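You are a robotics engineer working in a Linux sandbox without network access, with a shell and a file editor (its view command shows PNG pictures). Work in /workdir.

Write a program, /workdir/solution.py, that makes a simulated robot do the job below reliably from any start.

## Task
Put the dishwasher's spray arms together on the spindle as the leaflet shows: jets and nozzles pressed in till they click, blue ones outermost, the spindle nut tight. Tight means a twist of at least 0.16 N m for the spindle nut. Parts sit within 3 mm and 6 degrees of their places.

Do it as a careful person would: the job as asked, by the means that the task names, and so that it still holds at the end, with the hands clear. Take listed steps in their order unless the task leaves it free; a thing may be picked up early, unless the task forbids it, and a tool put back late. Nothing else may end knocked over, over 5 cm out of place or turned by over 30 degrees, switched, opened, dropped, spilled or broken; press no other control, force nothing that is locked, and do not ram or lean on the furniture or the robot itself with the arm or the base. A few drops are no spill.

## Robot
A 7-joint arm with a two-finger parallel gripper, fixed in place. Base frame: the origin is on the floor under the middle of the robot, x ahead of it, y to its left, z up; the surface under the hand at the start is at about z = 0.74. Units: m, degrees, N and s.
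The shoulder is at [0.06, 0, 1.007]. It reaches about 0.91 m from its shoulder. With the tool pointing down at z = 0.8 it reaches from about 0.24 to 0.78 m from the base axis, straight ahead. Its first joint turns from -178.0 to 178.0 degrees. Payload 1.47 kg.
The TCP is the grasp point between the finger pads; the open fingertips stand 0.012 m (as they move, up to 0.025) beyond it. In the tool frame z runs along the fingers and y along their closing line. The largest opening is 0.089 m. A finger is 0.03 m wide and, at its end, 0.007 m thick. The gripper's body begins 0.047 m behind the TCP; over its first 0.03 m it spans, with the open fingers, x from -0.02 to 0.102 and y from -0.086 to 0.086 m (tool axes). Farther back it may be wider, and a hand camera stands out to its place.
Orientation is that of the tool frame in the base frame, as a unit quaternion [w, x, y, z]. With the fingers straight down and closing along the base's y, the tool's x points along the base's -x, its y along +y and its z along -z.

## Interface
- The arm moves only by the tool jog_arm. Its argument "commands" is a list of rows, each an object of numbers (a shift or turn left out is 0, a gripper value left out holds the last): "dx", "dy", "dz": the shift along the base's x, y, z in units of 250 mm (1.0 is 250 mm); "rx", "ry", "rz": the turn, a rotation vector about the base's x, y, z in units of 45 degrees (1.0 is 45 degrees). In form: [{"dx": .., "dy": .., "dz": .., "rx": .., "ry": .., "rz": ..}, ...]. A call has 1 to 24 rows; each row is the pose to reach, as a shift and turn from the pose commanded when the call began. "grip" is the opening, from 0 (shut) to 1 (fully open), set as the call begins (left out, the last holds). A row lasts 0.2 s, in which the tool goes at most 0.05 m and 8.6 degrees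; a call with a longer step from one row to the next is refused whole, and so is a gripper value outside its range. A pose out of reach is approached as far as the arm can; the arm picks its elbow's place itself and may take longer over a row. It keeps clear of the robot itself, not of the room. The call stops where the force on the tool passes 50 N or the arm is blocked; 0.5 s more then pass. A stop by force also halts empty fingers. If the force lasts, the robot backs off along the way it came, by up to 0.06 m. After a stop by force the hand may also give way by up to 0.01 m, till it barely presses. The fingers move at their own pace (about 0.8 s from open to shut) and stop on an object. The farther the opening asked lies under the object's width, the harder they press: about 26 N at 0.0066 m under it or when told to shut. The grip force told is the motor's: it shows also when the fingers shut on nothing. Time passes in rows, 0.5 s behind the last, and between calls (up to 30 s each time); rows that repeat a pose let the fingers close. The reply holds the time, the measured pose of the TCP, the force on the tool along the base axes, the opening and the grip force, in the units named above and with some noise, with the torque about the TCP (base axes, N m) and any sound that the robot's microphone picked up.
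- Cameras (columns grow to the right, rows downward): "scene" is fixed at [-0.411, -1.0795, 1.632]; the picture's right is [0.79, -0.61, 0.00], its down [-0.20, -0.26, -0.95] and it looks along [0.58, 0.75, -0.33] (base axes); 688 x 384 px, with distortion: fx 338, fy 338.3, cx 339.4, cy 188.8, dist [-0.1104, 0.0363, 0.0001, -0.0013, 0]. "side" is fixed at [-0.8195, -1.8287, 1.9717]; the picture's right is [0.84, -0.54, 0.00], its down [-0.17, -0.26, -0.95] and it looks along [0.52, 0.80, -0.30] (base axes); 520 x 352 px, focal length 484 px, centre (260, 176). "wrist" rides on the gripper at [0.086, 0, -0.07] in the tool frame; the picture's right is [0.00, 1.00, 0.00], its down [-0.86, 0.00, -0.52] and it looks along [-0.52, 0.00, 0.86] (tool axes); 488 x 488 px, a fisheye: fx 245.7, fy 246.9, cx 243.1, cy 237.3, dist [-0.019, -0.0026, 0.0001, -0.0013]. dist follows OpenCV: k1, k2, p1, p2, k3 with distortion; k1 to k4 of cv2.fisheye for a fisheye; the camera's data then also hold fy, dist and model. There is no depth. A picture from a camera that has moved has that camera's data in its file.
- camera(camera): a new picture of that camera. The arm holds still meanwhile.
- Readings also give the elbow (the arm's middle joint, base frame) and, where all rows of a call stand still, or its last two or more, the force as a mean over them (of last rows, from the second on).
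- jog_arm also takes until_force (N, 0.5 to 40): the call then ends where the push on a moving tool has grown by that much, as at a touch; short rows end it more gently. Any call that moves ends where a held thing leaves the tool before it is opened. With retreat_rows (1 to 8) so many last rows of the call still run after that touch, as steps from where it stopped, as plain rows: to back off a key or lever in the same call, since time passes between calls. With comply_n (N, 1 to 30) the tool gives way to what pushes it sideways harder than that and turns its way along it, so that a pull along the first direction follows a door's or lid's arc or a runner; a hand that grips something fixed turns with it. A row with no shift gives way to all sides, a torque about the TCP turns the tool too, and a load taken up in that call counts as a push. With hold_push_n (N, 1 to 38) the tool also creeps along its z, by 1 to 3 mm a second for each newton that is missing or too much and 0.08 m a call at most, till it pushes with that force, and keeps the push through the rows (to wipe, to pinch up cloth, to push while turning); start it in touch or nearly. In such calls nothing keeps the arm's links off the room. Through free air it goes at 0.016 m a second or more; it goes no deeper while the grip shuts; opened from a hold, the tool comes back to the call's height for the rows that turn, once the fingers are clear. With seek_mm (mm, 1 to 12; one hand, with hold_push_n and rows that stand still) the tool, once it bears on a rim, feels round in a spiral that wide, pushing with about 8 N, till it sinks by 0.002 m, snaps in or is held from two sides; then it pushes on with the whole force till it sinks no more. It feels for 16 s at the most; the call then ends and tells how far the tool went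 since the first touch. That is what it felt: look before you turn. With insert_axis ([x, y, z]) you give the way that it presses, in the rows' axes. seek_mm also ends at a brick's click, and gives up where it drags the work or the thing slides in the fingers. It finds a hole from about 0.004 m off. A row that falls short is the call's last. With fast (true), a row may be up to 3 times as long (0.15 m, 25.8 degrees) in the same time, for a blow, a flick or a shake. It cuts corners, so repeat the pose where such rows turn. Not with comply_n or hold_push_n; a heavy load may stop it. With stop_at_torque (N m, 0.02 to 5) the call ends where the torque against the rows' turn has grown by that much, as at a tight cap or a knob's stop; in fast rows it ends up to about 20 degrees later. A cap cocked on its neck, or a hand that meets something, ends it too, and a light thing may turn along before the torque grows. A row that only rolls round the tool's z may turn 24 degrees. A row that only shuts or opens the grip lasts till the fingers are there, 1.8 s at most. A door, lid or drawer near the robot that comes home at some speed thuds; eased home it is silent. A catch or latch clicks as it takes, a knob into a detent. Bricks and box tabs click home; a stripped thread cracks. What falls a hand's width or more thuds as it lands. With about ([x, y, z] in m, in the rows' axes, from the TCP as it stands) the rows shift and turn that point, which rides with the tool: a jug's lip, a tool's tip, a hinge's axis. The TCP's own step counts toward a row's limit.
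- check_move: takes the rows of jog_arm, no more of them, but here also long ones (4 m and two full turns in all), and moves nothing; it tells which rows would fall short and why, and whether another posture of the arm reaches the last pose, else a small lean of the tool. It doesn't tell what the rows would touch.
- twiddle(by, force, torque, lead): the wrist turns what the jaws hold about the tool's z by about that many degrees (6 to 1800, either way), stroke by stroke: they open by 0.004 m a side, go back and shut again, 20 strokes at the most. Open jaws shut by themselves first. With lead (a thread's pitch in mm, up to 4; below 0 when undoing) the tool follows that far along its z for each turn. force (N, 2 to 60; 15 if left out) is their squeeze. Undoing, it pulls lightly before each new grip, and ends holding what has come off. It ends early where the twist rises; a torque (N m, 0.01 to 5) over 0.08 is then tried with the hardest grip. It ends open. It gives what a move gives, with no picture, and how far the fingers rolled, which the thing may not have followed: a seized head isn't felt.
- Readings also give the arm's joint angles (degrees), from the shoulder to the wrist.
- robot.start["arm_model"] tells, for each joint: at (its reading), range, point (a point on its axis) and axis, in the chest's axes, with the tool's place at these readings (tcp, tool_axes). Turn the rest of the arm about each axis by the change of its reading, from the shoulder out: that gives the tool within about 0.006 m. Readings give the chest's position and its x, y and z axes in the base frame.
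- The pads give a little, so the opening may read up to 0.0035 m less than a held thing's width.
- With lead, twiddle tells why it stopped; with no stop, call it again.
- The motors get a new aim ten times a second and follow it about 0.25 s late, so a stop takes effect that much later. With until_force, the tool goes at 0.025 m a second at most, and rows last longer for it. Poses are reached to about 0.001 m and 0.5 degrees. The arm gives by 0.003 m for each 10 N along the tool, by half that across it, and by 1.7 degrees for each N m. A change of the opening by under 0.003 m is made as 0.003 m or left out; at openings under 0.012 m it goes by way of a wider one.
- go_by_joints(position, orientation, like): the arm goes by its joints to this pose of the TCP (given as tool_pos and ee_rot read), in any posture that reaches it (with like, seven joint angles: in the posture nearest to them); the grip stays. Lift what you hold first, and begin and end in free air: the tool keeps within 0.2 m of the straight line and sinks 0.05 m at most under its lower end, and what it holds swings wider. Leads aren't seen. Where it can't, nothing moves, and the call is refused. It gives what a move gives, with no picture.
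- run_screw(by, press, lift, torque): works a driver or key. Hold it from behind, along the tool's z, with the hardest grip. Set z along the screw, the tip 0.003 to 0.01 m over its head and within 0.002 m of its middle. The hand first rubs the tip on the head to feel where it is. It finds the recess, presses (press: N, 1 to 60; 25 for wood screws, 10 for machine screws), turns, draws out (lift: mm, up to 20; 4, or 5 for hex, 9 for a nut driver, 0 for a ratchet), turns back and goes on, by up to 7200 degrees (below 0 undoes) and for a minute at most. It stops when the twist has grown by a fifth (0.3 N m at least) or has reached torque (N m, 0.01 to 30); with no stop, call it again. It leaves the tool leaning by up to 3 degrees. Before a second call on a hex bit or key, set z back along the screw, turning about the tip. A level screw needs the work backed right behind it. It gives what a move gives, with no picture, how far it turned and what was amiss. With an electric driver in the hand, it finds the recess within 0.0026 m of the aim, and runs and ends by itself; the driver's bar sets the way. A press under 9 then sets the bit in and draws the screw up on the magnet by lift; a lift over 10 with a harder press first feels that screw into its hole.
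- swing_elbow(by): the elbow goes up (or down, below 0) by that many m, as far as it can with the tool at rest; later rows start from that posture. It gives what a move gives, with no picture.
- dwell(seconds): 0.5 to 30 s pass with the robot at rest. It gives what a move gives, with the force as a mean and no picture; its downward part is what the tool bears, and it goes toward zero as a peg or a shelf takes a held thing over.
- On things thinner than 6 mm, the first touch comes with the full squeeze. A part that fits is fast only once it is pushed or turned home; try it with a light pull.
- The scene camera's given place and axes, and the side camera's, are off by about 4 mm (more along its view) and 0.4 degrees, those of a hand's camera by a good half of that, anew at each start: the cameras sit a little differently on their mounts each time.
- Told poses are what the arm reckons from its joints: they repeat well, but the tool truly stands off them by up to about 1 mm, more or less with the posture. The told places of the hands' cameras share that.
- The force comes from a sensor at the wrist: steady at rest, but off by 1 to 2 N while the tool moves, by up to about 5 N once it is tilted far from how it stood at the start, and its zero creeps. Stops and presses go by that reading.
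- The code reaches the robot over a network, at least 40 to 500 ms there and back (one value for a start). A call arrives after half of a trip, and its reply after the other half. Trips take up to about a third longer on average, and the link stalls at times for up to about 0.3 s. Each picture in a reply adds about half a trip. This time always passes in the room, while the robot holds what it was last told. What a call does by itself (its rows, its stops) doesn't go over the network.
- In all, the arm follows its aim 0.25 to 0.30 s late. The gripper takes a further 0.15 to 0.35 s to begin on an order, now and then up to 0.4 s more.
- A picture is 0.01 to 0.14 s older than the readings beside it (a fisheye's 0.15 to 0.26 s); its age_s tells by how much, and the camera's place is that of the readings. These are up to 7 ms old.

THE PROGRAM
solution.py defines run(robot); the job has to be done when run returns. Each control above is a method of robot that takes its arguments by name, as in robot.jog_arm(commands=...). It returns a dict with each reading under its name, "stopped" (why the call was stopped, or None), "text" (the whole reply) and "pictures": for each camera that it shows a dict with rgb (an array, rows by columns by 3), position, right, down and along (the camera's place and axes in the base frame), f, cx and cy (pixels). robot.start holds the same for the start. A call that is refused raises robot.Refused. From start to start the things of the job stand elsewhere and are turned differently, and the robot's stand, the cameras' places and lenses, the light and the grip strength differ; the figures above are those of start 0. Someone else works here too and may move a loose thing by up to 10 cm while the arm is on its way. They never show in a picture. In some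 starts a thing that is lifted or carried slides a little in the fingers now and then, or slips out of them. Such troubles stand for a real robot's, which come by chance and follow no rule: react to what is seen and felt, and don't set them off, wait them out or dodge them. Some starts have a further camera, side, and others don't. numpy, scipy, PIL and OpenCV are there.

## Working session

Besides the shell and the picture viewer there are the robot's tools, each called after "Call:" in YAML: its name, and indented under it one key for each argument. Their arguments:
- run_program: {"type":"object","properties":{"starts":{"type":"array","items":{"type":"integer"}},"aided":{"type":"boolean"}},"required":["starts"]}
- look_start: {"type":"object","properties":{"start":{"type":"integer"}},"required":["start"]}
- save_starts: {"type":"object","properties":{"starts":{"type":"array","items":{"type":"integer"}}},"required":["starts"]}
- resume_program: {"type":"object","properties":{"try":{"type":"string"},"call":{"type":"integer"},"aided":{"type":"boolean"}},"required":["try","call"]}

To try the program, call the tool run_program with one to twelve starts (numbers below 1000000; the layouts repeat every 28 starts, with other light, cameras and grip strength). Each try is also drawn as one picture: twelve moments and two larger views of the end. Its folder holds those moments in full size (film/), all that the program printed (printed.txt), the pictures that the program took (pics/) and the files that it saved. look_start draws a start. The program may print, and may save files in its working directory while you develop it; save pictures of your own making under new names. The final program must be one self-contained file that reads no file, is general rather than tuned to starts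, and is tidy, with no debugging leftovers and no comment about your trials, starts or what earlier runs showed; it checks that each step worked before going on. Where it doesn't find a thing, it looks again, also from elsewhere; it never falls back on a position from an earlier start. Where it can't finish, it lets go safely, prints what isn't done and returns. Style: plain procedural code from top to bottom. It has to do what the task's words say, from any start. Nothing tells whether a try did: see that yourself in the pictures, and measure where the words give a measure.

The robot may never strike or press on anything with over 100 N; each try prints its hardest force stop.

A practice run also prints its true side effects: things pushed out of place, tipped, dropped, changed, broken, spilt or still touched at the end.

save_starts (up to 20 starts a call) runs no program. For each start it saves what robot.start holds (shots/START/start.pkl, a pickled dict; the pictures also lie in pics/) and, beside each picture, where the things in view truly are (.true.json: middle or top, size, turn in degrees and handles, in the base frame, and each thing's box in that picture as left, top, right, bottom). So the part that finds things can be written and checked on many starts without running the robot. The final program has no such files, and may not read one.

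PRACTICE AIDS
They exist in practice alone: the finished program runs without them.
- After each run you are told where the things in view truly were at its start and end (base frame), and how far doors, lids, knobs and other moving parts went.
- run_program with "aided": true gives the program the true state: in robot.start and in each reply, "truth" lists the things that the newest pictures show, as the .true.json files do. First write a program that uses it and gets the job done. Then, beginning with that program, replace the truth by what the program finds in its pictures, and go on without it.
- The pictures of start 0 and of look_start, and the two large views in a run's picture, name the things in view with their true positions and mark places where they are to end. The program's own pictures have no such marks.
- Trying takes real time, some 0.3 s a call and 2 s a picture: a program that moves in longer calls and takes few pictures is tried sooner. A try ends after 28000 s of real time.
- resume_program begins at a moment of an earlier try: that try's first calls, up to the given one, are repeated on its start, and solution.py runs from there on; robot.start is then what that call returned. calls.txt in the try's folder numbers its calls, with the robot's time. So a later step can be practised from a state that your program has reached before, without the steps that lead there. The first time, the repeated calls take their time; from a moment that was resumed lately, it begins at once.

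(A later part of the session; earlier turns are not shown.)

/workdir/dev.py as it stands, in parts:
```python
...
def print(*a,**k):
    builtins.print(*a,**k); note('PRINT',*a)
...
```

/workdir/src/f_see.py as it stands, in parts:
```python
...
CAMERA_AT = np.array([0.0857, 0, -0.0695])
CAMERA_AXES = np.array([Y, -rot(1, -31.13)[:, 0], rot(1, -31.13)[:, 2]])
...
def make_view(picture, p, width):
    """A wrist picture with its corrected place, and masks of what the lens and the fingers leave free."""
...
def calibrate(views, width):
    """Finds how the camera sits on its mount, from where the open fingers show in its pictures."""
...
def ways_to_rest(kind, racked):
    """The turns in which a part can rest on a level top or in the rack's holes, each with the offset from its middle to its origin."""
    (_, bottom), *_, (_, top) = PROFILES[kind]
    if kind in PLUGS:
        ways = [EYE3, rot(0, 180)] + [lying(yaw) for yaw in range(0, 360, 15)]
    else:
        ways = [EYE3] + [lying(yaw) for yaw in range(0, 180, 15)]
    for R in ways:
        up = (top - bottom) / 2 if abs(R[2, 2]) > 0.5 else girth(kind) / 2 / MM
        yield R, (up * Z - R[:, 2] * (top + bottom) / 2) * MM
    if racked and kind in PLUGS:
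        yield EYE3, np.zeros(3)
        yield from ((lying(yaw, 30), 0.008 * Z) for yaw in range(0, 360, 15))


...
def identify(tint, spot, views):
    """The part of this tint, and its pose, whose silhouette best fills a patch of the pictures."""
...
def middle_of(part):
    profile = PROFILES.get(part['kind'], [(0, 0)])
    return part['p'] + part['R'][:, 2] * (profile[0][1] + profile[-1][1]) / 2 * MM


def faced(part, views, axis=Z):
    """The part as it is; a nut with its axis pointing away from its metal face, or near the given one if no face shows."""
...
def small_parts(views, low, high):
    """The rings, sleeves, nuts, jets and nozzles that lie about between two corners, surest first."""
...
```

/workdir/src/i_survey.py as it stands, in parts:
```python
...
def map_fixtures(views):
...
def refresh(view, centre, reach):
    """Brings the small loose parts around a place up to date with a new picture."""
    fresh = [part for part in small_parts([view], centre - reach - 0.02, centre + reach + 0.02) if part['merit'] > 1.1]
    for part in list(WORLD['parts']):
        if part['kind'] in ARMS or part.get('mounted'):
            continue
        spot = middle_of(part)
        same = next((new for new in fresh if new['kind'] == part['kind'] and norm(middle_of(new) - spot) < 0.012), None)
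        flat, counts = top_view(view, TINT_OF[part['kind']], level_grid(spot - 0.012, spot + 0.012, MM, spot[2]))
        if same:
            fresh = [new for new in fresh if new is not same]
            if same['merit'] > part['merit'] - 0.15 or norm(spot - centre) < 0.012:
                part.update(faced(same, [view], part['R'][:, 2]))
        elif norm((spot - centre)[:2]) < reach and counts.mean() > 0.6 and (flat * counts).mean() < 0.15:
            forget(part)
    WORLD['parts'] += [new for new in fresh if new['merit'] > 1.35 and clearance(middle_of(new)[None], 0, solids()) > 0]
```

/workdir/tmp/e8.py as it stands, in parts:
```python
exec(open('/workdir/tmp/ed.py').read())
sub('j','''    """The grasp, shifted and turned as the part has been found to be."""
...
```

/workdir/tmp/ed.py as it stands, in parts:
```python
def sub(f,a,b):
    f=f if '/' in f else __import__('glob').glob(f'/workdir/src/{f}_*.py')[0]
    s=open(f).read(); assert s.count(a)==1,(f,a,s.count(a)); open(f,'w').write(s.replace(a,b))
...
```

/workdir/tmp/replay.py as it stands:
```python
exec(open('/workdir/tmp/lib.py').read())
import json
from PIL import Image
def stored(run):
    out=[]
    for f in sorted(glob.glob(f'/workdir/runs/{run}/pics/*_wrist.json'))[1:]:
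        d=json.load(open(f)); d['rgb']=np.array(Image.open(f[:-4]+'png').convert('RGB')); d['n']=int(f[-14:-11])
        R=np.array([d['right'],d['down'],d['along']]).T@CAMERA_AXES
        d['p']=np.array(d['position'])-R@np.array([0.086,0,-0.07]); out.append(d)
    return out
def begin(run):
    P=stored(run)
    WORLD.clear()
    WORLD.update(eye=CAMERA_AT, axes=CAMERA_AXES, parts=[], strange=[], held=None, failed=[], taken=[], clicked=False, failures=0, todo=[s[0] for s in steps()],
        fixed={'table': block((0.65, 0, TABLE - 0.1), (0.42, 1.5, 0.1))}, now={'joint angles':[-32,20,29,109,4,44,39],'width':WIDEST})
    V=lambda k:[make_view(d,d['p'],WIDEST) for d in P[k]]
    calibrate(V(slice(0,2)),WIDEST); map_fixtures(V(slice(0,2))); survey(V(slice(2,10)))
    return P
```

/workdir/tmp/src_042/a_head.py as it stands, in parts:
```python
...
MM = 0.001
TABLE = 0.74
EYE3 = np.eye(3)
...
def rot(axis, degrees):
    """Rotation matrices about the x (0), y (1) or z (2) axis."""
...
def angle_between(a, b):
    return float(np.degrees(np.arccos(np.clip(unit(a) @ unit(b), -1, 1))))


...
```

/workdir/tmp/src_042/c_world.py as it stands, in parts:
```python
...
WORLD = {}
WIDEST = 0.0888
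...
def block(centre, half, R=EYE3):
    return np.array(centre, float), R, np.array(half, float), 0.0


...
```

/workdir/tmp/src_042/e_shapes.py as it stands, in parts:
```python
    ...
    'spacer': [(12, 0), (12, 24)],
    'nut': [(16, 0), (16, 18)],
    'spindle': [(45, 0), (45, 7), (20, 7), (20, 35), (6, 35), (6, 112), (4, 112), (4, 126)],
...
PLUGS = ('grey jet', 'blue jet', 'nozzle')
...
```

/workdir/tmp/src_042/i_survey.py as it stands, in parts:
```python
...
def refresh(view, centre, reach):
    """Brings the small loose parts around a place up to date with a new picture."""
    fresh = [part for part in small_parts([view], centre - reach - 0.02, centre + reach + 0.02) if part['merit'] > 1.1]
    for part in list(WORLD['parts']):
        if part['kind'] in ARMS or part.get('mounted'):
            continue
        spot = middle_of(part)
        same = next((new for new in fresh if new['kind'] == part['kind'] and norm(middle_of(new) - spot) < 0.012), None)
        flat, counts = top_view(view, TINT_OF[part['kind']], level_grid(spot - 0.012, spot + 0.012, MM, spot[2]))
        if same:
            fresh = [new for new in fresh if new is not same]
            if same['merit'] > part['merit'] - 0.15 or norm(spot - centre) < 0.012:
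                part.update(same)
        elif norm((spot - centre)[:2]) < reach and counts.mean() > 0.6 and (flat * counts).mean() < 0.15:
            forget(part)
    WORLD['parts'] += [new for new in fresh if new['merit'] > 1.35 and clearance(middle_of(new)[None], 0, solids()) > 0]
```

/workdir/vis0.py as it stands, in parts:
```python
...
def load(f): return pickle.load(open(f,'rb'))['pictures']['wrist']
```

View /workdir/tmp/m.png

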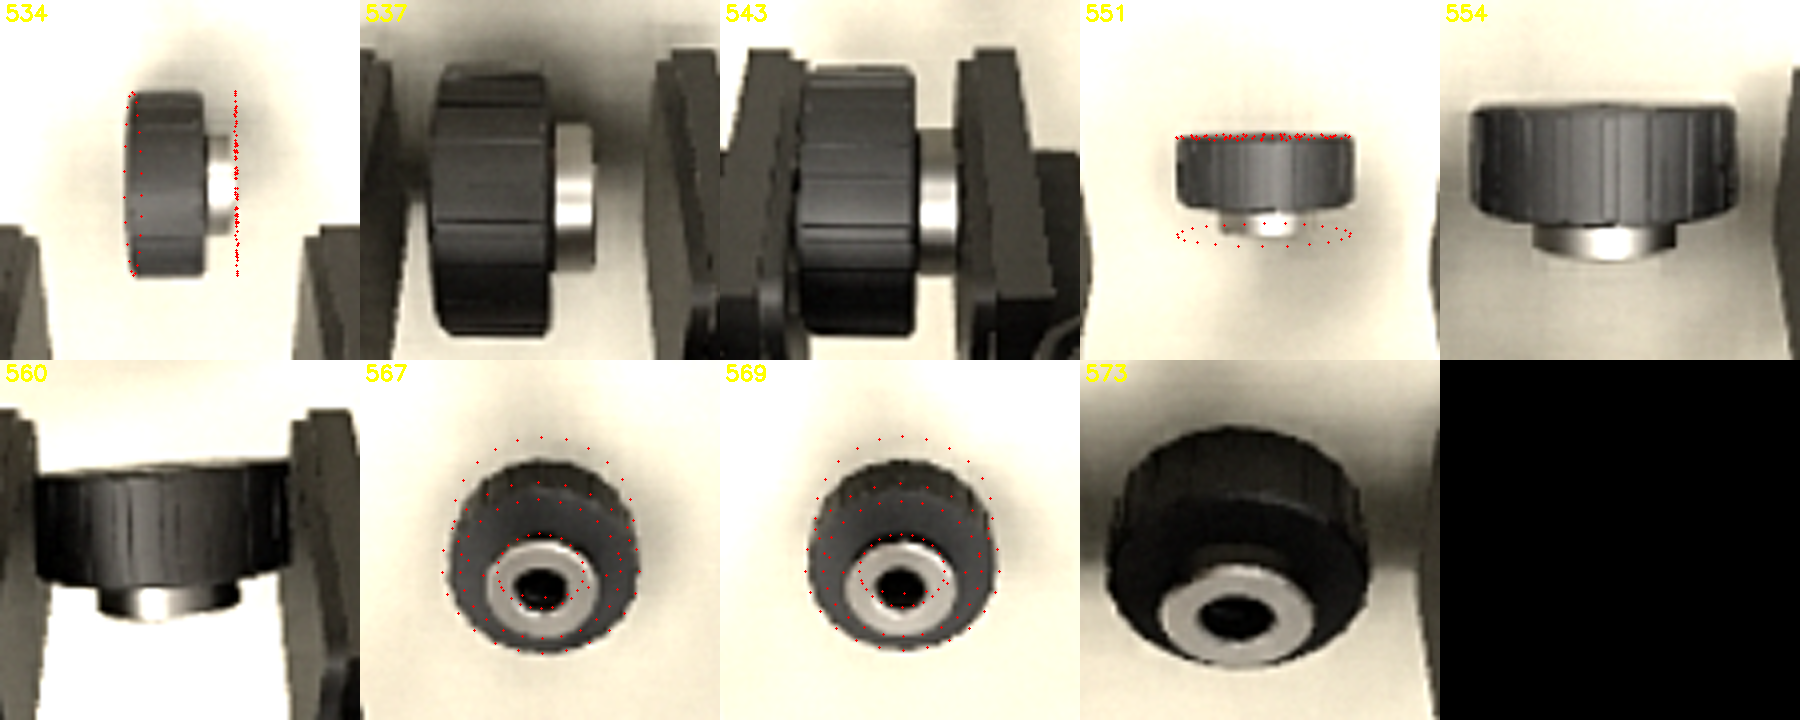

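```bash
cd /workdir; cp tmp/src_042/f_see.py src/f_see.py; python3 - <<'EOF'
exec(open('tmp/ed.py').read())
sub('i','''part.update(faced(same, [view], part['R'][:, 2]))''','''part.update(same)''')
sub('e',"""'nut': [(16, 0), (16, 18)],""","""'nut': [(9, 0), (9, 5), (16, 5), (16, 18)],""")
sub('f','''    if kind in PLUGS:
        ways = [EYE3, rot(0, 180)]''','''    if kind in PLUGS or kind == 'nut':
        ways = [EYE3, rot(0, 180)]''')
EOF
cat > tmp/t96.py <<'EOF'
exec(open('/workdir/tmp/replay.py').read())
import os
from multiprocessing import Pool
note=lambda *a:None
def cands(views,spot):
    got=[]; real=globals()['max']if 'max' in globals() else None
    import builtins
    def spy(*a,**k):
        if k.get('default',1) is None and isinstance(a[0],list): got.extend(a[0])
        return builtins.max(*a,**k)
    globals()['max']=spy
    best=identify('dull',np.r_[spot[:2],TABLE+0.009],views); del globals()['max']
    nuts=[g for g in got if g['kind']=='nut']
    other=[g for g in got if g['kind']!='nut' or angle_between(g['R'][:,2],best['R'][:,2])>60]
    o=builtins.max(other,key=lambda g:g['merit'],default=None)
    return best,'%s z%+.0f m%.2f s%.2f vs %s'%(best['kind'],best['R'][2,2],best['merit'],best['support'],o and '%s z%+.0f %.2f'%(o['kind'],o['R'][2,2],o['merit']))
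def light(run):
    f=f'/workdir/tmp/light_{run}.pkl'
    if os.path.exists(f):
        W,P=pickle.load(open(f,'rb')); WORLD.clear(); WORLD.update(W); return P
    P=stored(run); P=P[:10]+P[-7:]
    WORLD.clear()
    WORLD.update(eye=CAMERA_AT, axes=CAMERA_AXES, parts=[], strange=[], held=None, failed=[], taken=[], clicked=False, failures=0, fixed={'table': block((0.65, 0, TABLE - 0.1), (0.42, 1.5, 0.1))})
    V=lambda k:[make_view(d,d['p'],WIDEST) for d in P[k]]
    calibrate(V(slice(0,2)),WIDEST); map_fixtures(V(slice(0,2)))
    pickle.dump((dict(WORLD),P),open(f,'wb')); return P
def one(run):
    P=light(run); out=''
    for d in P[-6:]:
        v=make_view(d,d['p'],0.046)
        if 0.80<d['p'][2]<0.84 and v['R'][2,2]<-0.99:
            best,s=cands([v],d['p']); out+=s+' off '+str(np.round((best['p']-d['p'])@v['R']/MM,1)[:2])
    return run,out
if __name__=='__main__':
    W,D=pickle.load(open('tmp/nut21.pkl','rb')); WORLD.update(W)
    for n,spot in ((534,(0.75,-0.3)),(551,(0.49,-0.31)),(567,(0.46,-0.32)),(569,(0.46,-0.32))):
        v=make_view(D[n],D[n]['p'],0.046)
        spot=middle_of([p for p in small_parts([v],np.array(spot)-0.04,np.array(spot)+0.04)][0])
        b,s=cands([v],spot); print(n,s,b['R'][:,2].round(2))
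    b,s=cands([make_view(D[n],D[n]['p'],WIDEST) for n in (513,515,517,520,522,524,526,528)],np.array([0.75,-0.3])); print('survey',s,b['R'][:,2].round(2))
    runs=[r.split('/')[-1] for r in sorted(glob.glob('/workdir/runs/039_*')+glob.glob('/workdir/runs/04[0-2]_*'))]
    with Pool(2) as pool:
        for r in pool.map(one,runs): print(*r)
EOF
time OMP_NUM_THREADS=1 python3 tmp/t96.py
```

```text
534 nut z+0 m1.44 s0.80 vs nut z+0 1.15 [0.4  0.92 0.02]
551 nut z-0 m1.40 s0.70 vs nut z+0 1.02 [ 0.48  0.88 -0.02]
567 nut z-1 m1.58 s0.88 vs nut z+0 1.16 [ 0. -0. -1.]
569 nut z-1 m1.58 s0.88 vs nut z+0 1.13 [ 0. -0. -1.]
survey nut z-0 m1.60 s0.89 vs nut z-0 1.33 [ 0.4   0.92 -0.02]
039_start1008 nut z+1 m1.65 s0.79 vs nut z-0 1.37 off [ 1.9 -0.7]
039_start1009 nut z+1 m1.69 s0.83 vs nut z-0 1.39 off [0.5 0.6]
039_start1010 nut z+1 m1.73 s0.88 vs nut z-1 1.46 off [ 1.7 -0.6]
039_start1012 nut z+1 m1.75 s0.91 vs nut z-0 1.35 off [-0.  -0.3]
039_start1013 nut z+1 m1.60 s0.74 vs nut z-1 1.33 off [0.9 0.2]
039_start1014 nut z-1 m1.54 s0.68 vs nut z+1 1.37 off [-1.   0.8]
039_start1016 nut z+1 m1.73 s0.87 vs nut z-0 1.36 off [ 1.8 -1.7]
039_start1017 nut z+1 m1.57 s0.73 vs nut z-1 1.35 off [1.8 1.3]
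039_start1019 nut z+1 m1.60 s0.76 vs nut z-0 1.33 off [-1.   0.9]
039_start1021 nut z+1 m1.63 s0.80 vs nut z-1 1.34 off [ 2.1 -1.4]
039_start1022 nut z+1 m1.71 s0.83 vs nut z-1 1.31 off [-0.4  0. ]
039_start1031 nut z+1 m1.75 s0.88 vs nut z-0 1.38 off [0.3 1.1]
040_start1011 nut z+1 m1.68 s0.82 vs nut z-0 1.38 off [ 0.7 -0.4]
040_start1015 nut z+1 m1.72 s0.83 vs nut z-0 1.42 off [-0.3  0.2]
040_start1018 nut z+1 m1.67 s0.80 vs nut z-0 1.42 off [-0.2  1.7]
040_start1020 nut z+1 m1.65 s0.77 vs nut z+0 1.33 off [0.  0.6]
040_start1023 nut z+1 m1.68 s0.82 vs nut z-0 1.31 off [0.8 0.5]
040_start1024 nut z+1 m1.56 s0.71 vs nut z-0 1.35 off [0.3 0.2]
040_start1025 nut z+1 m1.64 s0.77 vs nut z-0 1.33 off [0.9 0.3]
040_start1026 nut z+1 m1.54 s0.70 vs nut z-1 1.30 off [-0.6 -0.7]
040_start1027 nut z+1 m1.68 s0.82 vs nut z-1 1.36 off [1.3 0.7]
040_start1028 
040_start1029 nut z+1 m1.66 s0.80 vs nut z-0 1.35 off [1.3 0.2]
040_start1030 nut z+1 m1.77 s0.92 vs nut z-1 1.36 off [-0.1  0.1]
041_start1032 nut z+1 m1.63 s0.77 vs nut z-0 1.39 off [ 1.2 -0. ]
041_start1033 nut z+1 m1.70 s0.86 vs nut z-0 1.39 off [-0.4  0.7]
041_start1034 nut z+1 m1.54 s0.69 vs nut z-1 1.35 off [ 1.9 -0.7]
041_start1035 nut z+1 m1.71 s0.83 vs nut z-0 1.40 off [ 0.8 -0.5]
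041_start20001 nut z+1 m1.68 s0.82 vs nut z-0 1.38 off [0.5 0.4]
041_start20006 nut z+1 m1.61 s0.76 vs nut z-0 1.33 off [0.1 0.4]
041_start20011 nut z+1 m1.58 s0.73 vs nut z-1 1.34 off [1.4 0.7]
041_start20016 nut z+1 m1.76 s0.89 vs nut z+0 1.31 off [ 1.5 -0.8]
041_start20021 nut z+1 m1.68 s0.82 vs nut z-1 1.34 off [-0.3 -0.8]
041_start20026 nut z+1 m1.66 s0.80 vs nut z-0 1.37 off [-0.   1.2]
041_start20031 nut z+1 m1.70 s0.85 vs nut z-1 1.40 off [ 2.4 -1. ]
041_start20036 nut z+1 m1.54 s0.71 vs nut z-0 1.31 off [0.9 0.5]
042_start300003 nut z+1 m1.70 s0.85 vs nut z-1 1.37 off [1.9 0.3]
042_start300006 nut z+1 m1.69 s0.82 vs nut z-0 1.28 off [-0.3 -0.1]
042_start300009 nut z+1 m1.69 s0.82 vs nut z-1 1.39 off [-0.1 -0. ]
042_start300012 nut z+1 m1.66 s0.79 vs nut z-0 1.38 off [-0.9  0. ]
042_start300015 
042_start300018 nut z+1 m1.66 s0.78 vs nut z-1 1.45 off [ 1.3 -0.2]
042_start300021 
042_start300024 nut z+1 m1.69 s0.85 vs nut z-0 1.33 off [0.2 0.4]
042_start300027 nut z+1 m1.67 s0.79 vs nut z-0 1.36 off [ 0.4 -0.1]
042_start300030 nut z+1 m1.67 s0.79 vs nut z-0 1.36 off [-0.1  0.7]
042_start300033 nut z+1 m1.64 s0.83 vs nut z-1 1.30 off [ 1.7 -0.7]
042_start300036 nut z+1 m1.50 s0.66 vs nut z-1 1.38 off [ 1.4 -0.2]
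real	0m48.318s
user	1m23.884s
sys	0m4.330s
```

```bash
cd /workdir; ls src; wc -l src/*.py; cat tmp/t96.py; cat tmp/ed.py
```

```text
a_head.py
b_arm.py
c_world.py
d_fit.py
e_shapes.py
f_see.py
g_move.py
h_plan.py
i_survey.py
j_job.py
   73 src/a_head.py
   70 src/b_arm.py
   90 src/c_world.py
  112 src/d_fit.py
   54 src/e_shapes.py
  236 src/f_see.py
  186 src/g_move.py
  177 src/h_plan.py
  204 src/i_survey.py
  696 src/j_job.py
 1898 total
exec(open('/workdir/tmp/replay.py').read())
import os
from multiprocessing import Pool
note=lambda *a:None
def cands(views,spot):
    got=[]; real=globals()['max']if 'max' in globals() else None
    import builtins
    def spy(*a,**k):
        if k.get('default',1) is None and isinstance(a[0],list): got.extend(a[0])
        return builtins.max(*a,**k)
    globals()['max']=spy
    best=identify('dull',np.r_[spot[:2],TABLE+0.009],views); del globals()['max']
    nuts=[g for g in got if g['kind']=='nut']
    other=[g for g in got if g['kind']!='nut' or angle_between(g['R'][:,2],best['R'][:,2])>60]
    o=builtins.max(other,key=lambda g:g['merit'],default=None)
    return best,'%s z%+.0f m%.2f s%.2f vs %s'%(best['kind'],best['R'][2,2],best['merit'],best['support'],o and '%s z%+.0f %.2f'%(o['kind'],o['R'][2,2],o['merit']))
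def light(run):
    f=f'/workdir/tmp/light_{run}.pkl'
    if os.path.exists(f):
        W,P=pickle.load(open(f,'rb')); WORLD.clear(); WORLD.update(W); return P
    P=stored(run); P=P[:10]+P[-7:]
    WORLD.clear()
    WORLD.update(eye=CAMERA_AT, axes=CAMERA_AXES, parts=[], strange=[], held=None, failed=[], taken=[], clicked=False, failures=0, fixed={'table': block((0.65, 0, TABLE - 0.1), (0.42, 1.5, 0.1))})
    V=lambda k:[make_view(d,d['p'],WIDEST) for d in P[k]]
    calibrate(V(slice(0,2)),WIDEST); map_fixtures(V(slice(0,2)))
    pickle.dump((dict(WORLD),P),open(f,'wb')); return P
def one(run):
    P=light(run); out=''
    for d in P[-6:]:
        v=make_view(d,d['p'],0.046)
        if 0.80<d['p'][2]<0.84 and v['R'][2,2]<-0.99:
            best,s=cands([v],d['p']); out+=s+' off '+str(np.round((best['p']-d['p'])@v['R']/MM,1)[:2])
    return run,out
if __name__=='__main__':
    W,D=pickle.load(open('tmp/nut21.pkl','rb')); WORLD.update(W)
    for n,spot in ((534,(0.75,-0.3)),(551,(0.49,-0.31)),(567,(0.46,-0.32)),(569,(0.46,-0.32))):
        v=make_view(D[n],D[n]['p'],0.046)
        spot=middle_of([p for p in small_parts([v],np.array(spot)-0.04,np.array(spot)+0.04)][0])
        b,s=cands([v],spot); print(n,s,b['R'][:,2].round(2))
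    b,s=cands([make_view(D[n],D[n]['p'],WIDEST) for n in (513,515,517,520,522,524,526,528)],np.array([0.75,-0.3])); print('survey',s,b['R'][:,2].round(2))
    runs=[r.split('/')[-1] for r in sorted(glob.glob('/workdir/runs/039_*')+glob.glob('/workdir/runs/04[0-2]_*'))]
    with Pool(2) as pool:
        for r in pool.map(one,runs): print(*r)
def sub(f,a,b):
    f=f if '/' in f else __import__('glob').glob(f'/workdir/src/{f}_*.py')[0]
    s=open(f).read(); assert s.count(a)==1,(f,a,s.count(a)); open(f,'w').write(s.replace(a,b))
def between(f,a,b,new):
    f=__import__('glob').glob(f'/workdir/src/{f}_*.py')[0]
    s=open(f).read(); i=s.index(a); j=s.index(b,i); open(f,'w').write(s[:i]+new+s[j:])
```

```bash
cd /workdir; diff -ru tmp/src_042 src | head -300
```

```text
diff -ru tmp/src_042/e_shapes.py src/e_shapes.py
--- tmp/src_042/e_shapes.py	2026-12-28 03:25:28.188124600 +0000
+++ src/e_shapes.py	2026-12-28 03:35:40.294977104 +0000
@@ -7,7 +7,7 @@
     'nozzle': [(2.5, -10), (3.8, -8.3), (3.8, 0), (7.5, 0), (7.5, 11), (5.5, 13)],
     'ring': [(18, 0), (18, 10)],
     'spacer': [(12, 0), (12, 24)],
-    'nut': [(16, 0), (16, 18)],
+    'nut': [(9, 0), (9, 5), (16, 5), (16, 18)],
     'spindle': [(45, 0), (45, 7), (20, 7), (20, 35), (6, 35), (6, 112), (4, 112), (4, 126)],
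 }
 RIMS = {'ring': [(18, 10), (6.7, 10)], 'spacer': [(12, 24), (6.7, 24)], 'nut': [(4.5, 18)],
diff -ru tmp/src_042/f_see.py src/f_see.py
--- tmp/src_042/f_see.py	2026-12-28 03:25:28.188185490 +0000
+++ src/f_see.py	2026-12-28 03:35:40.295401335 +0000
@@ -132,7 +132,7 @@
 def ways_to_rest(kind, racked):
     """The turns in which a part can rest on a level top or in the rack's holes, each with the offset from its middle to its origin."""
     (_, bottom), *_, (_, top) = PROFILES[kind]
-    if kind in PLUGS:
+    if kind in PLUGS or kind == 'nut':
         ways = [EYE3, rot(0, 180)] + [lying(yaw) for yaw in range(0, 360, 15)]
     else:
         ways = [EYE3] + [lying(yaw) for yaw in range(0, 180, 15)]
diff -ru tmp/src_042/i_survey.py src/i_survey.py
--- tmp/src_042/i_survey.py	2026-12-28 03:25:28.187798458 +0000
+++ src/i_survey.py	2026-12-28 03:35:40.294268361 +0000
@@ -61,7 +61,9 @@
     lean, near = rot(1, 29.5), close_views(views, p + 0.2 * Y, 2) + close_views(views, p - 0.2 * Y, 2)
     p, R, support = fit('leaflet', p + 0.004 * Z, R @ lean, near, shifts(3 * MM, X, Y) + turns(1, Z), (6, 4, 3, 2, 1.5))
     note('leaflet', support, p)
-    WORLD['fixed']['leaflet'] = block(p + R @ [0.003, 0, 0.145], (0.008, 0.212 if support > 0.8 else 0.225, 0.16), R)
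+    WORLD['fixed']['leaflet'] = block(p + R @ [0.003, 0, 0.145], (0.008, 0.212, 0.16), R)
+    if support < 0.8:
+        WORLD['fixed']['leaflet margin'] = block(p + R @ [0.003, 0, 0.145], (0.008, 0.225, 0.16), R)
     WORLD['fixed']['leaflet stand'] = block(p + R @ [0.05, 0, 0.145], (0.05, 0.195, 0.16), R)
     for side, name in ((1, 'left'), (-1, 'right')):
         WORLD['strange'] += strange_things(views, side)
diff -ru tmp/src_042/j_job.py src/j_job.py
--- tmp/src_042/j_job.py	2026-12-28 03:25:28.188747862 +0000
+++ src/j_job.py	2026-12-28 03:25:28.291691794 +0000
@@ -112,6 +112,16 @@
             for solid in solids_of(dict(seat_on_spindle(arm), kind=arm, filled=holes_of(arm)))]
 
 
+def way_up(held):
+    """The direction in the tool's frame that has to point down for a held nut to come to rest upright, or a quarter turn nearer to that.
+
+    None if the hand cannot lean so far.
+    """
+    base = -held['R'][:, 2]
+    down = rot(1, np.clip(np.degrees(np.arctan2(base[0], base[2])), -53, 27))[:, 2]
+    return down if angle_between(base, down) < max(angle_between(base, held['down']) - 70, 30) else None
+
+
 def ways_to_lay(held):
     """Poses of the tool that lay a held part on free table in front of the spindle, the nearest first.
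 
@@ -125,6 +135,8 @@
     if down[2] < 0.6:
         down = 0.6 * Z + 0.8 * unit(down * [1, 1, 0])
     down = unit(np.minimum(down, [0.18 * down[2], 1, 1]))
+    if kind == 'nut' and way_up(held) is not None:
+        down = way_up(held)
     (x, y, _), (here, facing) = WORLD['spindle'], pose()
     spots = level_grid((0.38, y - 0.36), (x - 0.06, y + 0.37), 0.02, TABLE).reshape(-1, 3)
     others, body, ways = [s for s in solids() if s is not WORLD['fixed']['table']], part_balls(held), []
@@ -246,6 +258,10 @@
 
 def any_grasp(part, among):
     """A grasp that will do to lay a part elsewhere, upright if it has a flat face: if need be askew, or with the arm near its limits."""
+    if part['kind'] == 'nut' and not is_upright(part):
+        grasp = plan(part, among, lambda held: np.inf if way_up(held) is None else 0)
+        if grasp:
+            return grasp
     for limit, skew in itertools.product((STRAIN, 1.8 * STRAIN), (False, True)[:1 + is_lying(part)]):
         grasp = plan(part, among, lambda held: 5 * (part['kind'] not in PLUGS and abs(held['R'][2, 2]) < 0.55), skew, limit)
         if grasp:
@@ -263,6 +279,8 @@
 def move_aside(part, seat=None):
     """Lays a part elsewhere; if the hand cannot get at it, what is in the way is moved or turned first. False if nothing helps."""
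     grasp, arms = any_grasp(part, solids([part])), mounted_arms()
+    if not grasp and WORLD['fixed'].pop('leaflet margin', None):
+        grasp = any_grasp(part, solids([part]))
     if not grasp and arms and any_grasp(part, solids([part, *arms])):
         bearing = heading(middle_of(part) - WORLD['spindle'])
         look_at_arms()
```

```bash
cd /workdir; cat src/a_head.py src/b_arm.py src/c_world.py src/d_fit.py src/e_shapes.py
```

```text
"""Assembles the dishwasher's spray arms on their spindle, guided by the wrist camera and the wrist's force."""
import itertools

import cv2
import numpy as np
from scipy import ndimage
from scipy.spatial.transform import Rotation

MM = 0.001
TABLE = 0.74
EYE3 = np.eye(3)
X, Y, Z = EYE3


class Trouble(Exception):
    """A step that did not work out."""


class Refusal(Trouble):
    """An order that the robot did not take, or could not follow to its end."""


# ---------------------------------------------------------------- geometry

def unit(v):
    return v / np.maximum(np.linalg.norm(v, axis=-1, keepdims=True), 1e-12)


def norm(v):
    return np.linalg.norm(v, axis=-1)


def rot(axis, degrees):
    """Rotation matrices about the x (0), y (1) or z (2) axis."""
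    angle = np.radians(np.asarray(degrees, float))
    i, j = (axis + 1) % 3, (axis + 2) % 3
    R = np.zeros(angle.shape + (3, 3))
    R[..., axis, axis] = 1
    R[..., i, i] = R[..., j, j] = np.cos(angle)
    R[..., j, i], R[..., i, j] = np.sin(angle), -np.sin(angle)
    return R


def turned(vector):
    return Rotation.from_rotvec(vector, degrees=True).as_matrix()


def turn_of(R):
    return Rotation.from_matrix(R).as_rotvec(degrees=True)


def heading(v):
    return float(np.degrees(np.arctan2(v[1], v[0])))


def angle_between(a, b):
    return float(np.degrees(np.arccos(np.clip(unit(a) @ unit(b), -1, 1))))


def wrapped(degrees):
    return (degrees + 180) % 360 - 180


def tool(yaw, pitch=0.0, roll=0.0):
    """The tool pointing down with its camera toward yaw; pitch leans the fingers that way too."""
    return rot(2, yaw) @ rot(0, roll) @ rot(1, 180 - pitch) @ rot(2, 180)


def lying(yaw, tilt=0.0):
    """A jet on its side with its stem toward yaw, raised by tilt."""
    return rot(2, yaw) @ rot(1, -90 - tilt)


# ---------------------------------------------------------------- the arm's joints

SHOULDER = np.array([0.06, 0, 1.007])
UPPER_ARM, FOREARM, HAND = np.array([[0.0525, 0, 0.293], [-0.0775, 0, 0.3425], [-0.076, 0, 0.2468]])
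LOWEST, HIGHEST = np.array([[-175, -116, -175, -3, -175, -95, -175], [175, 118, 175, 181, 175, 178, 175]])


def forward(q):
    """The TCP, the tool's axes and balls' centres along the forearm, for joint angles q."""
    upper = rot(2, q[..., 0]) @ rot(1, q[..., 1]) @ rot(2, q[..., 2])
    fore = upper @ rot(1, q[..., 3])
    hand = fore @ rot(2, q[..., 4]) @ rot(1, q[..., 5])
    elbow = SHOULDER + upper @ UPPER_ARM
    wrist = elbow + fore @ FOREARM
    back, across = -0.07 * fore[..., 2], 0.05 * hand[..., 1]
    links = [wrist, wrist + across, wrist - across, wrist + back, wrist + 2 * back, wrist + 3 * back, (wrist + 3 * back + elbow) / 2, elbow]
    return wrist + hand @ HAND, hand @ rot(2, q[..., 6] + 180), np.stack(links, -2)


def postures(p, R):
    """All joint angles that reach a pose, with the last joint taken in small steps."""
    q7 = np.arange(-171.0, 172, 3)
    hand = R @ rot(2, -q7 - 180)
    span = p - hand @ HAND - SHOULDER
    a, b = norm(UPPER_ARM), norm(FOREARM)
    cosine = (norm(span) ** 2 - a * a - b * b) / (2 * a * b)
    q4 = np.degrees(np.arccos(np.clip(cosine, -1, 1)) + np.arctan2(UPPER_ARM[0], UPPER_ARM[2]) - np.arctan2(FOREARM[0], FOREARM[2]))
    bend = rot(1, q4)
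    chord, n = unit(UPPER_ARM + bend @ FOREARM), unit(span)
    own = np.stack([chord, np.cross(Y, chord), np.broadcast_to(Y, chord.shape)], -1)
    fore = np.einsum('nij,ni->nj', own, bend[:, :, 2])
    along = np.sum(hand[:, :, 1] * n, 1)
    u = unit(hand[:, :, 1] - along[:, None] * n)
    k = -fore[:, 0] * along / (fore[:, 1] * np.sqrt(np.maximum(1 - along ** 2, 1e-12)) + 1e-15)
    found = []
    for side in (1, -1):
        m = k[:, None] * u + side * np.sqrt(np.maximum(1 - k * k, 0))[:, None] * np.cross(n, u)
        upper = np.stack([n, m, np.cross(n, m)], -1) @ own.transpose(0, 2, 1)
        rest = (upper @ bend).transpose(0, 2, 1) @ hand
        for s in (1, -1):
            q = np.degrees([np.arctan2(s * upper[:, 1, 2], s * upper[:, 0, 2]), s * np.arccos(np.clip(upper[:, 2, 2], -1, 1)),
                            np.arctan2(s * upper[:, 2, 1], -s * upper[:, 2, 0]), np.radians(q4),
                            np.arctan2(-rest[:, 0, 1], rest[:, 1, 1]), np.arctan2(-rest[:, 2, 0], rest[:, 2, 2]), np.radians(q7)])
            found.append(q.T[(np.abs(cosine) < 1) & (np.abs(k) < 1)])
    q = np.concatenate(found)
    return q[np.all((q > LOWEST) & (q < HIGHEST), 1)]


def arm_gap(q, among):
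    return clearance(forward(q)[2], np.array([50, 45, 45, 55, 55, 55, 60, 70]) * MM, among)


def best_posture(p, R, among, near=None, pull=1 / 150):
    """The posture for a pose that keeps best clear of joint limits, straight joints and the room, and its strain."""
    q = postures(p, R)
    if not len(q):
        return None, np.inf
    room = np.minimum(q - LOWEST, HIGHEST - q)
    room[:, 3] = np.minimum(q[:, 3] + 2, room[:, 3] + 15)
    strain = (np.sum((np.maximum(45 - room, 0) / 20) ** 2, 1) + (np.maximum(30 - np.abs(q[:, 5]), 0) / 12) ** 2
              + (np.maximum(50 - q[:, 3], 0) / 8) ** 2 + (q[:, 2] / 70) ** 2 + (q[:, 0] / 120) ** 2 + 1.5 * (q[:, 5] < 0)
              + (np.minimum(forward(q)[2][:, -1, 0] - 0.03, 0) / 0.025) ** 2)
    detour = np.zeros(len(q)) if near is None else norm(q - near) * pull
    few = np.argsort(strain + detour)[:30]
    q, strain, detour = q[few], strain[few], detour[few]
    strain = strain + (np.maximum(0.035 - arm_gap(q, among), 0) / 0.007) ** 2
    best = (strain + detour).argmin()
    return q[best], float(strain[best])


# ---------------------------------------------------------------- what stands where

WORLD = {}
WIDEST = 0.0888


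def tip_of(width):
    """How far the fingertips stand beyond the TCP at this opening."""
    return np.sqrt(0.055 ** 2 - (width / 2 - 0.009) ** 2) - 0.030


def corners(low, high):
    return np.array([[x, y, z] for x in (low[0], high[0]) for y in (low[1], high[1]) for z in (low[2], high[2])])


def block(centre, half, R=EYE3):
    return np.array(centre, float), R, np.array(half, float), 0.0


def drum(p, R, radius, bottom, top):
    return p + R[:, 2] * (top + bottom) / 2, R, np.array([0, 0, (top - bottom) / 2]), radius


def hull_of(solid, margin=0.0):
    centre, R, half, radius = solid
    half = half + margin
    if radius:
        return centre + np.vstack([circle(s * half[2] * Z, radius + margin, 16)[:, :3] for s in (1, -1)]) @ R.T
    return centre + corners(-half, half) @ R.T


def solids_of(part):
    kind, p, R = part['kind'], part['p'], part['R']
    if kind in ARMS:
        arm = ARMS[kind]
        body = block(p + R[:, 2] * arm['deck'] * MM / 2, np.array([arm['reach'], arm['side'] + 0.5, arm['deck'] / 2]) * MM, R)
        heads = [drum(p + R @ hole, R, 0.009, 0, 0.014) for hole in part.get('filled', ())]
        return [body, drum(p, R, arm['hub'] * MM, 0, arm['top'] * MM)] + heads
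    profile = PROFILES[kind]
    return [drum(p, R, max(r0, r1) * MM, h0 * MM, h1 * MM) for (r0, h0), (r1, h1) in zip(profile, profile[1:]) if h1 > h0]


def solids(without=()):
    """Everything that the hand has to keep clear of."""
    parts = [part for part in WORLD['parts'] if not any(part is other for other in without)]
    return [*WORLD['fixed'].values(), *WORLD['strange'], *(solid for part in parts for solid in solids_of(part))]


def clearance(points, radii, among):
    """The least gap between sets of balls and the given solids, as far as it is under some centimetres."""
    least = np.full(points.shape[:-2], 0.05)
    low, high = points.reshape(-1, 3).min(0), points.reshape(-1, 3).max(0)
    for centre, R, half, radius in among:
        if np.any(np.maximum(low - centre, centre - high) - np.abs(R) @ half > radius + np.max(radii) + 0.05):
            continue
        d = np.abs((points - centre) @ R) - half
        flat = np.hypot(np.maximum(d[..., 0], 0), np.maximum(d[..., 1], 0)) + np.minimum(np.maximum(d[..., 0], d[..., 1]), 0) - radius
        gap = np.hypot(np.maximum(flat, 0), np.maximum(d[..., 2], 0)) + np.minimum(np.maximum(flat, d[..., 2]), 0)
        least = np.minimum(least, (gap - radii).min(-1))
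    return least


def hand_balls(width):
    """Balls that fill the hand, as x, y, z and radius in the tool's frame; the bulky parts with some room to spare."""
    tip, half, balls = tip_of(width) / MM, width / 2 / MM, []
    for s in (1, -1):
        balls += [(x, s * (half + 3.5), tip - z, 3.5) for x in np.linspace(-12.5, 12.5, 6) for z in (3.5, 8, 13, 19, 26, 33)]
        balls += [(x, s * (half + y), tip - 0.5, 0.5) for x in (-15, 15) for y in (0.5, 6.5)]
        balls += [(x * (13 - r), s * (half + y), tip - z, r) for x in (-1, 0, 1) for y, z, r in ((7, 7, 4.2), (7, 14, 6.5), (8, 24, 8), (9, 34, 9))]
        balls += [(x, s * (half + y), tip - z, r) for x in (-8, 0, 8) for y, z, r in ((11, 46, 11), (25, 61, 13))]
        balls += [(0, s * (half + 27), tip - 75, 18)] + [(x, s * (0.85 * half + 39), tip - 80, 10) for x in (-10, 10)]
        balls += [(-50, s * 12, z, 7) for z in (-83, -97, -111)]
    balls += [(x, y, -55, 10) for x in (-12, 12, 22) for y in (-12, 0, 12)]
    balls += [(0, y, -66, 25) for y in (-40, -20, 0, 20, 40)] + [(0, y, -93, 36) for y in (-25, 0, 25)]
    balls += [(0, 0, -125, 47), (0, 0, -160, 52), (0, 0, -200, 52), (0, 0, -245, 56), (90, 0, -78, 30), (60, 0, -105, 24), (-38, 0, -97, 19)]
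    return np.array(balls) * MM


def part_balls(part):
    balls = []
    for centre, R, half, radius in solids_of(part):
        size = radius or half[1]
        balls += [np.r_[centre + x * R[:, 0], size] for x in np.linspace(-1, 1, int(half[0] / 0.008) + 1) * max(half[0] - size, 0)]
    return np.array(balls)


def hand_gap(p, R, balls, among):
    return clearance(p[..., None, :] + balls[:, :3] @ np.swapaxes(R, -1, -2), balls[:, 3], among)


# ---------------------------------------------------------------- the camera

def project(view, points):
    x, y, z = np.moveaxis((points - view['eye']) @ view['axes'].T, -1, 0)
    r = np.hypot(x, y) + 1e-12
    t = np.arctan2(r, z)
    k, tt = view['dist'], t * t
    scale = t * (1 + tt * (k[0] + tt * (k[1] + tt * (k[2] + tt * k[3])))) / r
    return np.stack([view['cx'] + view['f'] * scale * x, view['cy'] + view['fy'] * scale * y], -1)


def sample(image, pixels, method=cv2.INTER_LINEAR):
    return cv2.remap(image, pixels.astype(np.float32), None, method)


def circle(centre, radius, count=24):
    """Points of a level circle, each with its tangent."""
    spokes = rot(2, np.arange(count) * 360 / count)
    return np.hstack([centre + radius * spokes[:, :, 0], spokes[:, :, 1]])


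def stroke(a, b, count):
    """Points of a straight edge, each with its tangent."""
    a, b = np.array(a, float), np.array(b, float)
    along = (np.arange(count)[:, None] + 0.5) / count
    return np.hstack([a + along * (b - a), np.tile(unit(b - a), (count, 1))])


def outline(kind, eye):
    """The edges of a part that show from eye, in the part's own frame."""
    if kind in WIRES:
        return WIRES[kind]
    profile, rims = np.array(PROFILES[kind]) * MM, np.array(RIMS.get(kind, ())) * MM
    edges = [circle(h * Z, r, 24 if r < 0.02 else 48) for r, h in profile]
    for (r0, h0), (r1, h1) in zip(profile, profile[1:]):
        graze = (r0 + (r1 - r0) * (eye[2] - h0) / max(h1 - h0, 1e-9)) / max(norm(eye[:2]), 1e-9)
        if h1 > h0 and abs(graze) < 1:
            for side in (1, -1):
                spoke = rot(2, heading(eye) + side * np.degrees(np.arccos(graze)))[:, 0]
                edges.append(stroke(r0 * spoke + h0 * Z, r1 * spoke + h1 * Z, min(int((h1 - h0) / 0.0015) + 1, 20)))

    def meets(points, distances):
        ray = points[:, None, :3] + unit(eye - points[:, :3])[:, None] * distances[:, None]
        girth = np.interp(ray[..., 2], profile[:, 1] + 1e-8 * np.arange(len(profile)), profile[:, 0], 0, 0)
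        return (norm(ray[..., :2]) < girth - 1e-5).any(1)

    edges = np.vstack(edges)
    edges = np.vstack([edges[~meets(edges, -np.geomspace(1e-4, 0.003, 6))]]
                      + [circle(h * Z, r, 24 if r < 0.02 else 48) for r, h in rims if eye[2] > h + 0.02])
    return edges[~meets(edges, np.geomspace(1e-4, 0.15, 50))]


def find_edges(view, edges, reach):
    """For each expected edge point the nearest clear edge in the picture: its place, normal and weight."""
    pixels = project(view, edges[:, :3])
    along = unit(project(view, edges[:, :3] + 1e-4 * edges[:, 3:]) - pixels)
    normal = along[:, ::-1] * [1, -1]
    steps = np.arange(-reach - 0.75, reach + 0.76, 0.25)
    grid = pixels[:, None] + steps[:, None] * normal[:, None]
    colour = sum(sample(view['rgb'], grid + s * along[:, None], cv2.INTER_CUBIC) for s in (-0.7, 0, 0.7)) / 3
    slope, steps = norm(colour[:, 4:] - colour[:, :-4]), steps[3:-3]
    before, here, after = slope[:, :-2], slope[:, 1:-1], slope[:, 2:]
    merit = here * (here >= before) * (here > after) * np.exp(-0.7 * (steps / reach) ** 2)
    best = np.arange(len(edges)), merit.argmax(1)
    offset = steps[best[1]] + np.clip((before - after) / (8 * (before - 2 * here + after) - 1e-9), -0.2, 0.2)[best]
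    weight = np.clip((here[best] - 4) / 14, 0, 1) * (merit[best] > 0)
    seen = sample(view['clear'], pixels[None])[0] > 0.99
    return pixels + offset[:, None] * normal, normal, weight * seen, seen


def shifts(size, *directions):
    return [np.r_[size * np.asarray(d, float), 0, 0, 0] for d in directions]


def turns(size, *axes):
    return [np.r_[0, 0, 0, size * np.asarray(a, float)] for a in axes]


def fit(kind, p, R, views, freedoms, reaches=(3, 2, 1.5, 1.5)):
    """Moves a part's outline onto the pictures' edges, along freedoms that are scaled to their likely size.

    Returns the pose and the share of the outline that the pictures bear out.
    """
    basis, x = np.array(freedoms), np.zeros(len(freedoms))

    def placed(amounts):
        move = amounts @ basis
        return p + move[:3], turned(move[3:]) @ R

    def misses(amounts):
        at, turn = placed(amounts)
        return np.concatenate([np.sum((project(v, at + own @ turn.T) - spot) * normal, 1) for v, own, spot, normal in found])

    for reach in reaches:
        at, turn = placed(x)
        found, weights, seen = [], [], 0
        for view in views:
            own = outline(kind, (view['eye'] - at) @ turn)
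            spot, normal, weight, shown = find_edges(view, np.hstack([at + own[:, :3] @ turn.T, own[:, 3:] @ turn.T]), reach)
            found.append((view, own[:, :3], spot, normal))
            weights.append(weight)
            seen += shown.sum()
        weights, miss = np.concatenate(weights), misses(x)
        slopes = np.stack([(misses(x + 0.01 * e) - miss) / 0.01 for e in np.eye(len(x))], 1)
        step = np.zeros(len(x))
        for spread in (0.7, 0.4, 0.25, 0.2, 0.2):
            trust = weights / (1 + ((miss + slopes @ step) / (spread * reach)) ** 2) ** 2 / 0.5 ** 2
            step = -np.linalg.solve(slopes.T * trust @ slopes + np.eye(len(x)), slopes.T * trust @ miss + x)
        x = x + step
    return *placed(x), float(weights @ (np.abs(miss + slopes @ step) < 0.7) / max(seen, 12))


# ---------------------------------------------------------------- the shapes (mm, upright, from the face that they seat on)

JET = [(3.4, -10), (4.8, -8.3), (4.8, 0), (9, 0), (9, 12), (7, 14)]
PROFILES = {
    'grey jet': JET,
    'blue jet': JET,
    'nozzle': [(2.5, -10), (3.8, -8.3), (3.8, 0), (7.5, 0), (7.5, 11), (5.5, 13)],
    'ring': [(18, 0), (18, 10)],
    'spacer': [(12, 0), (12, 24)],
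    'nut': [(9, 0), (9, 5), (16, 5), (16, 18)],
    'spindle': [(45, 0), (45, 7), (20, 7), (20, 35), (6, 35), (6, 112), (4, 112), (4, 126)],
}
RIMS = {'ring': [(18, 10), (6.7, 10)], 'spacer': [(12, 24), (6.7, 24)], 'nut': [(4.5, 18)],
        'grey jet': [(7, 14), (2.2, 14)], 'blue jet': [(7, 14), (2.2, 14)], 'nozzle': [(5.5, 13), (1.8, 13)],
        'spindle': [(45, 7), (20, 35), (4, 126)]}
PLUGS = ('grey jet', 'blue jet', 'nozzle')
ARMS = {
    'wide arm': dict(reach=180, side=18, deck=18, hub=17, top=24, bore=5.15, holes=(50, 100, 150), rings=(150,), head=(7, 14), tips=0.07),
    'narrow arm': dict(reach=155, side=12, deck=14, hub=11, top=18, bore=4.2, holes=(60, 125), rings=(), head=(5.5, 13), tips=0.097),
}
COUNTS = {'ring': 1, 'wide arm': 1, 'grey jet': 4, 'blue jet': 2, 'spacer': 1, 'narrow arm': 1, 'nozzle': 4, 'nut': 1}
RACK_HOLES = [np.array([x, y, 16]) * MM for x in range(-100, 101, 50) for y in (-25, 25)]


def in_metres(edges):
    return np.vstack(edges) * [MM, MM, MM, 1, 1, 1]


def frame(x, y, z, long, short):
    return ([stroke([-x, s * y, z], [x, s * y, z], long) for s in (1, -1)]
            + [stroke([s * x, -y, z], [s * x, y, z], short) for s in (1, -1)])


def holes_of(kind):
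    return [np.array([side * x, 0, ARMS[kind]['deck']]) * MM for x in ARMS[kind]['holes'] for side in (1, -1)]


def arm_edges(kind, filled=()):
    """The edges on top of an arm, with a head in place of each hole that is filled."""
    arm = ARMS[kind]
    edges = frame(arm['reach'] - 12, arm['side'], arm['deck'], 50, 10) + [circle(arm['top'] * Z, r) for r in (arm['hub'], 6.7)]
    for hole in holes_of(kind):
        radius, height = arm['head'] if any(norm(hole - other) < MM for other in filled) else (arm['bore'], 0)
        edges += [circle(hole / MM + height * Z, radius)] + [circle(hole / MM, 12.4)] * (round(abs(hole[0]) / MM) in arm['rings'])
    return in_metres(edges)


WIRES = {kind: arm_edges(kind) for kind in ARMS}
WIRES['rack'] = in_metres(frame(125, 45, 16, 50, 20) + [circle(hole / MM, 6.1, 12) for hole in RACK_HOLES])
WIRES['foot'] = in_metres([circle(7 * Z, 45, 90)])
WIRES['leaflet foot'] = in_metres([stroke([0, -210, 4], [0, 210, 4], 100)])
WIRES['leaflet'] = in_metres([stroke([0, -200, 0], [0, 200, 0], 40)] + [stroke([0, y, 5], [0, y, 200], 40) for y in (-210, 210)])
```

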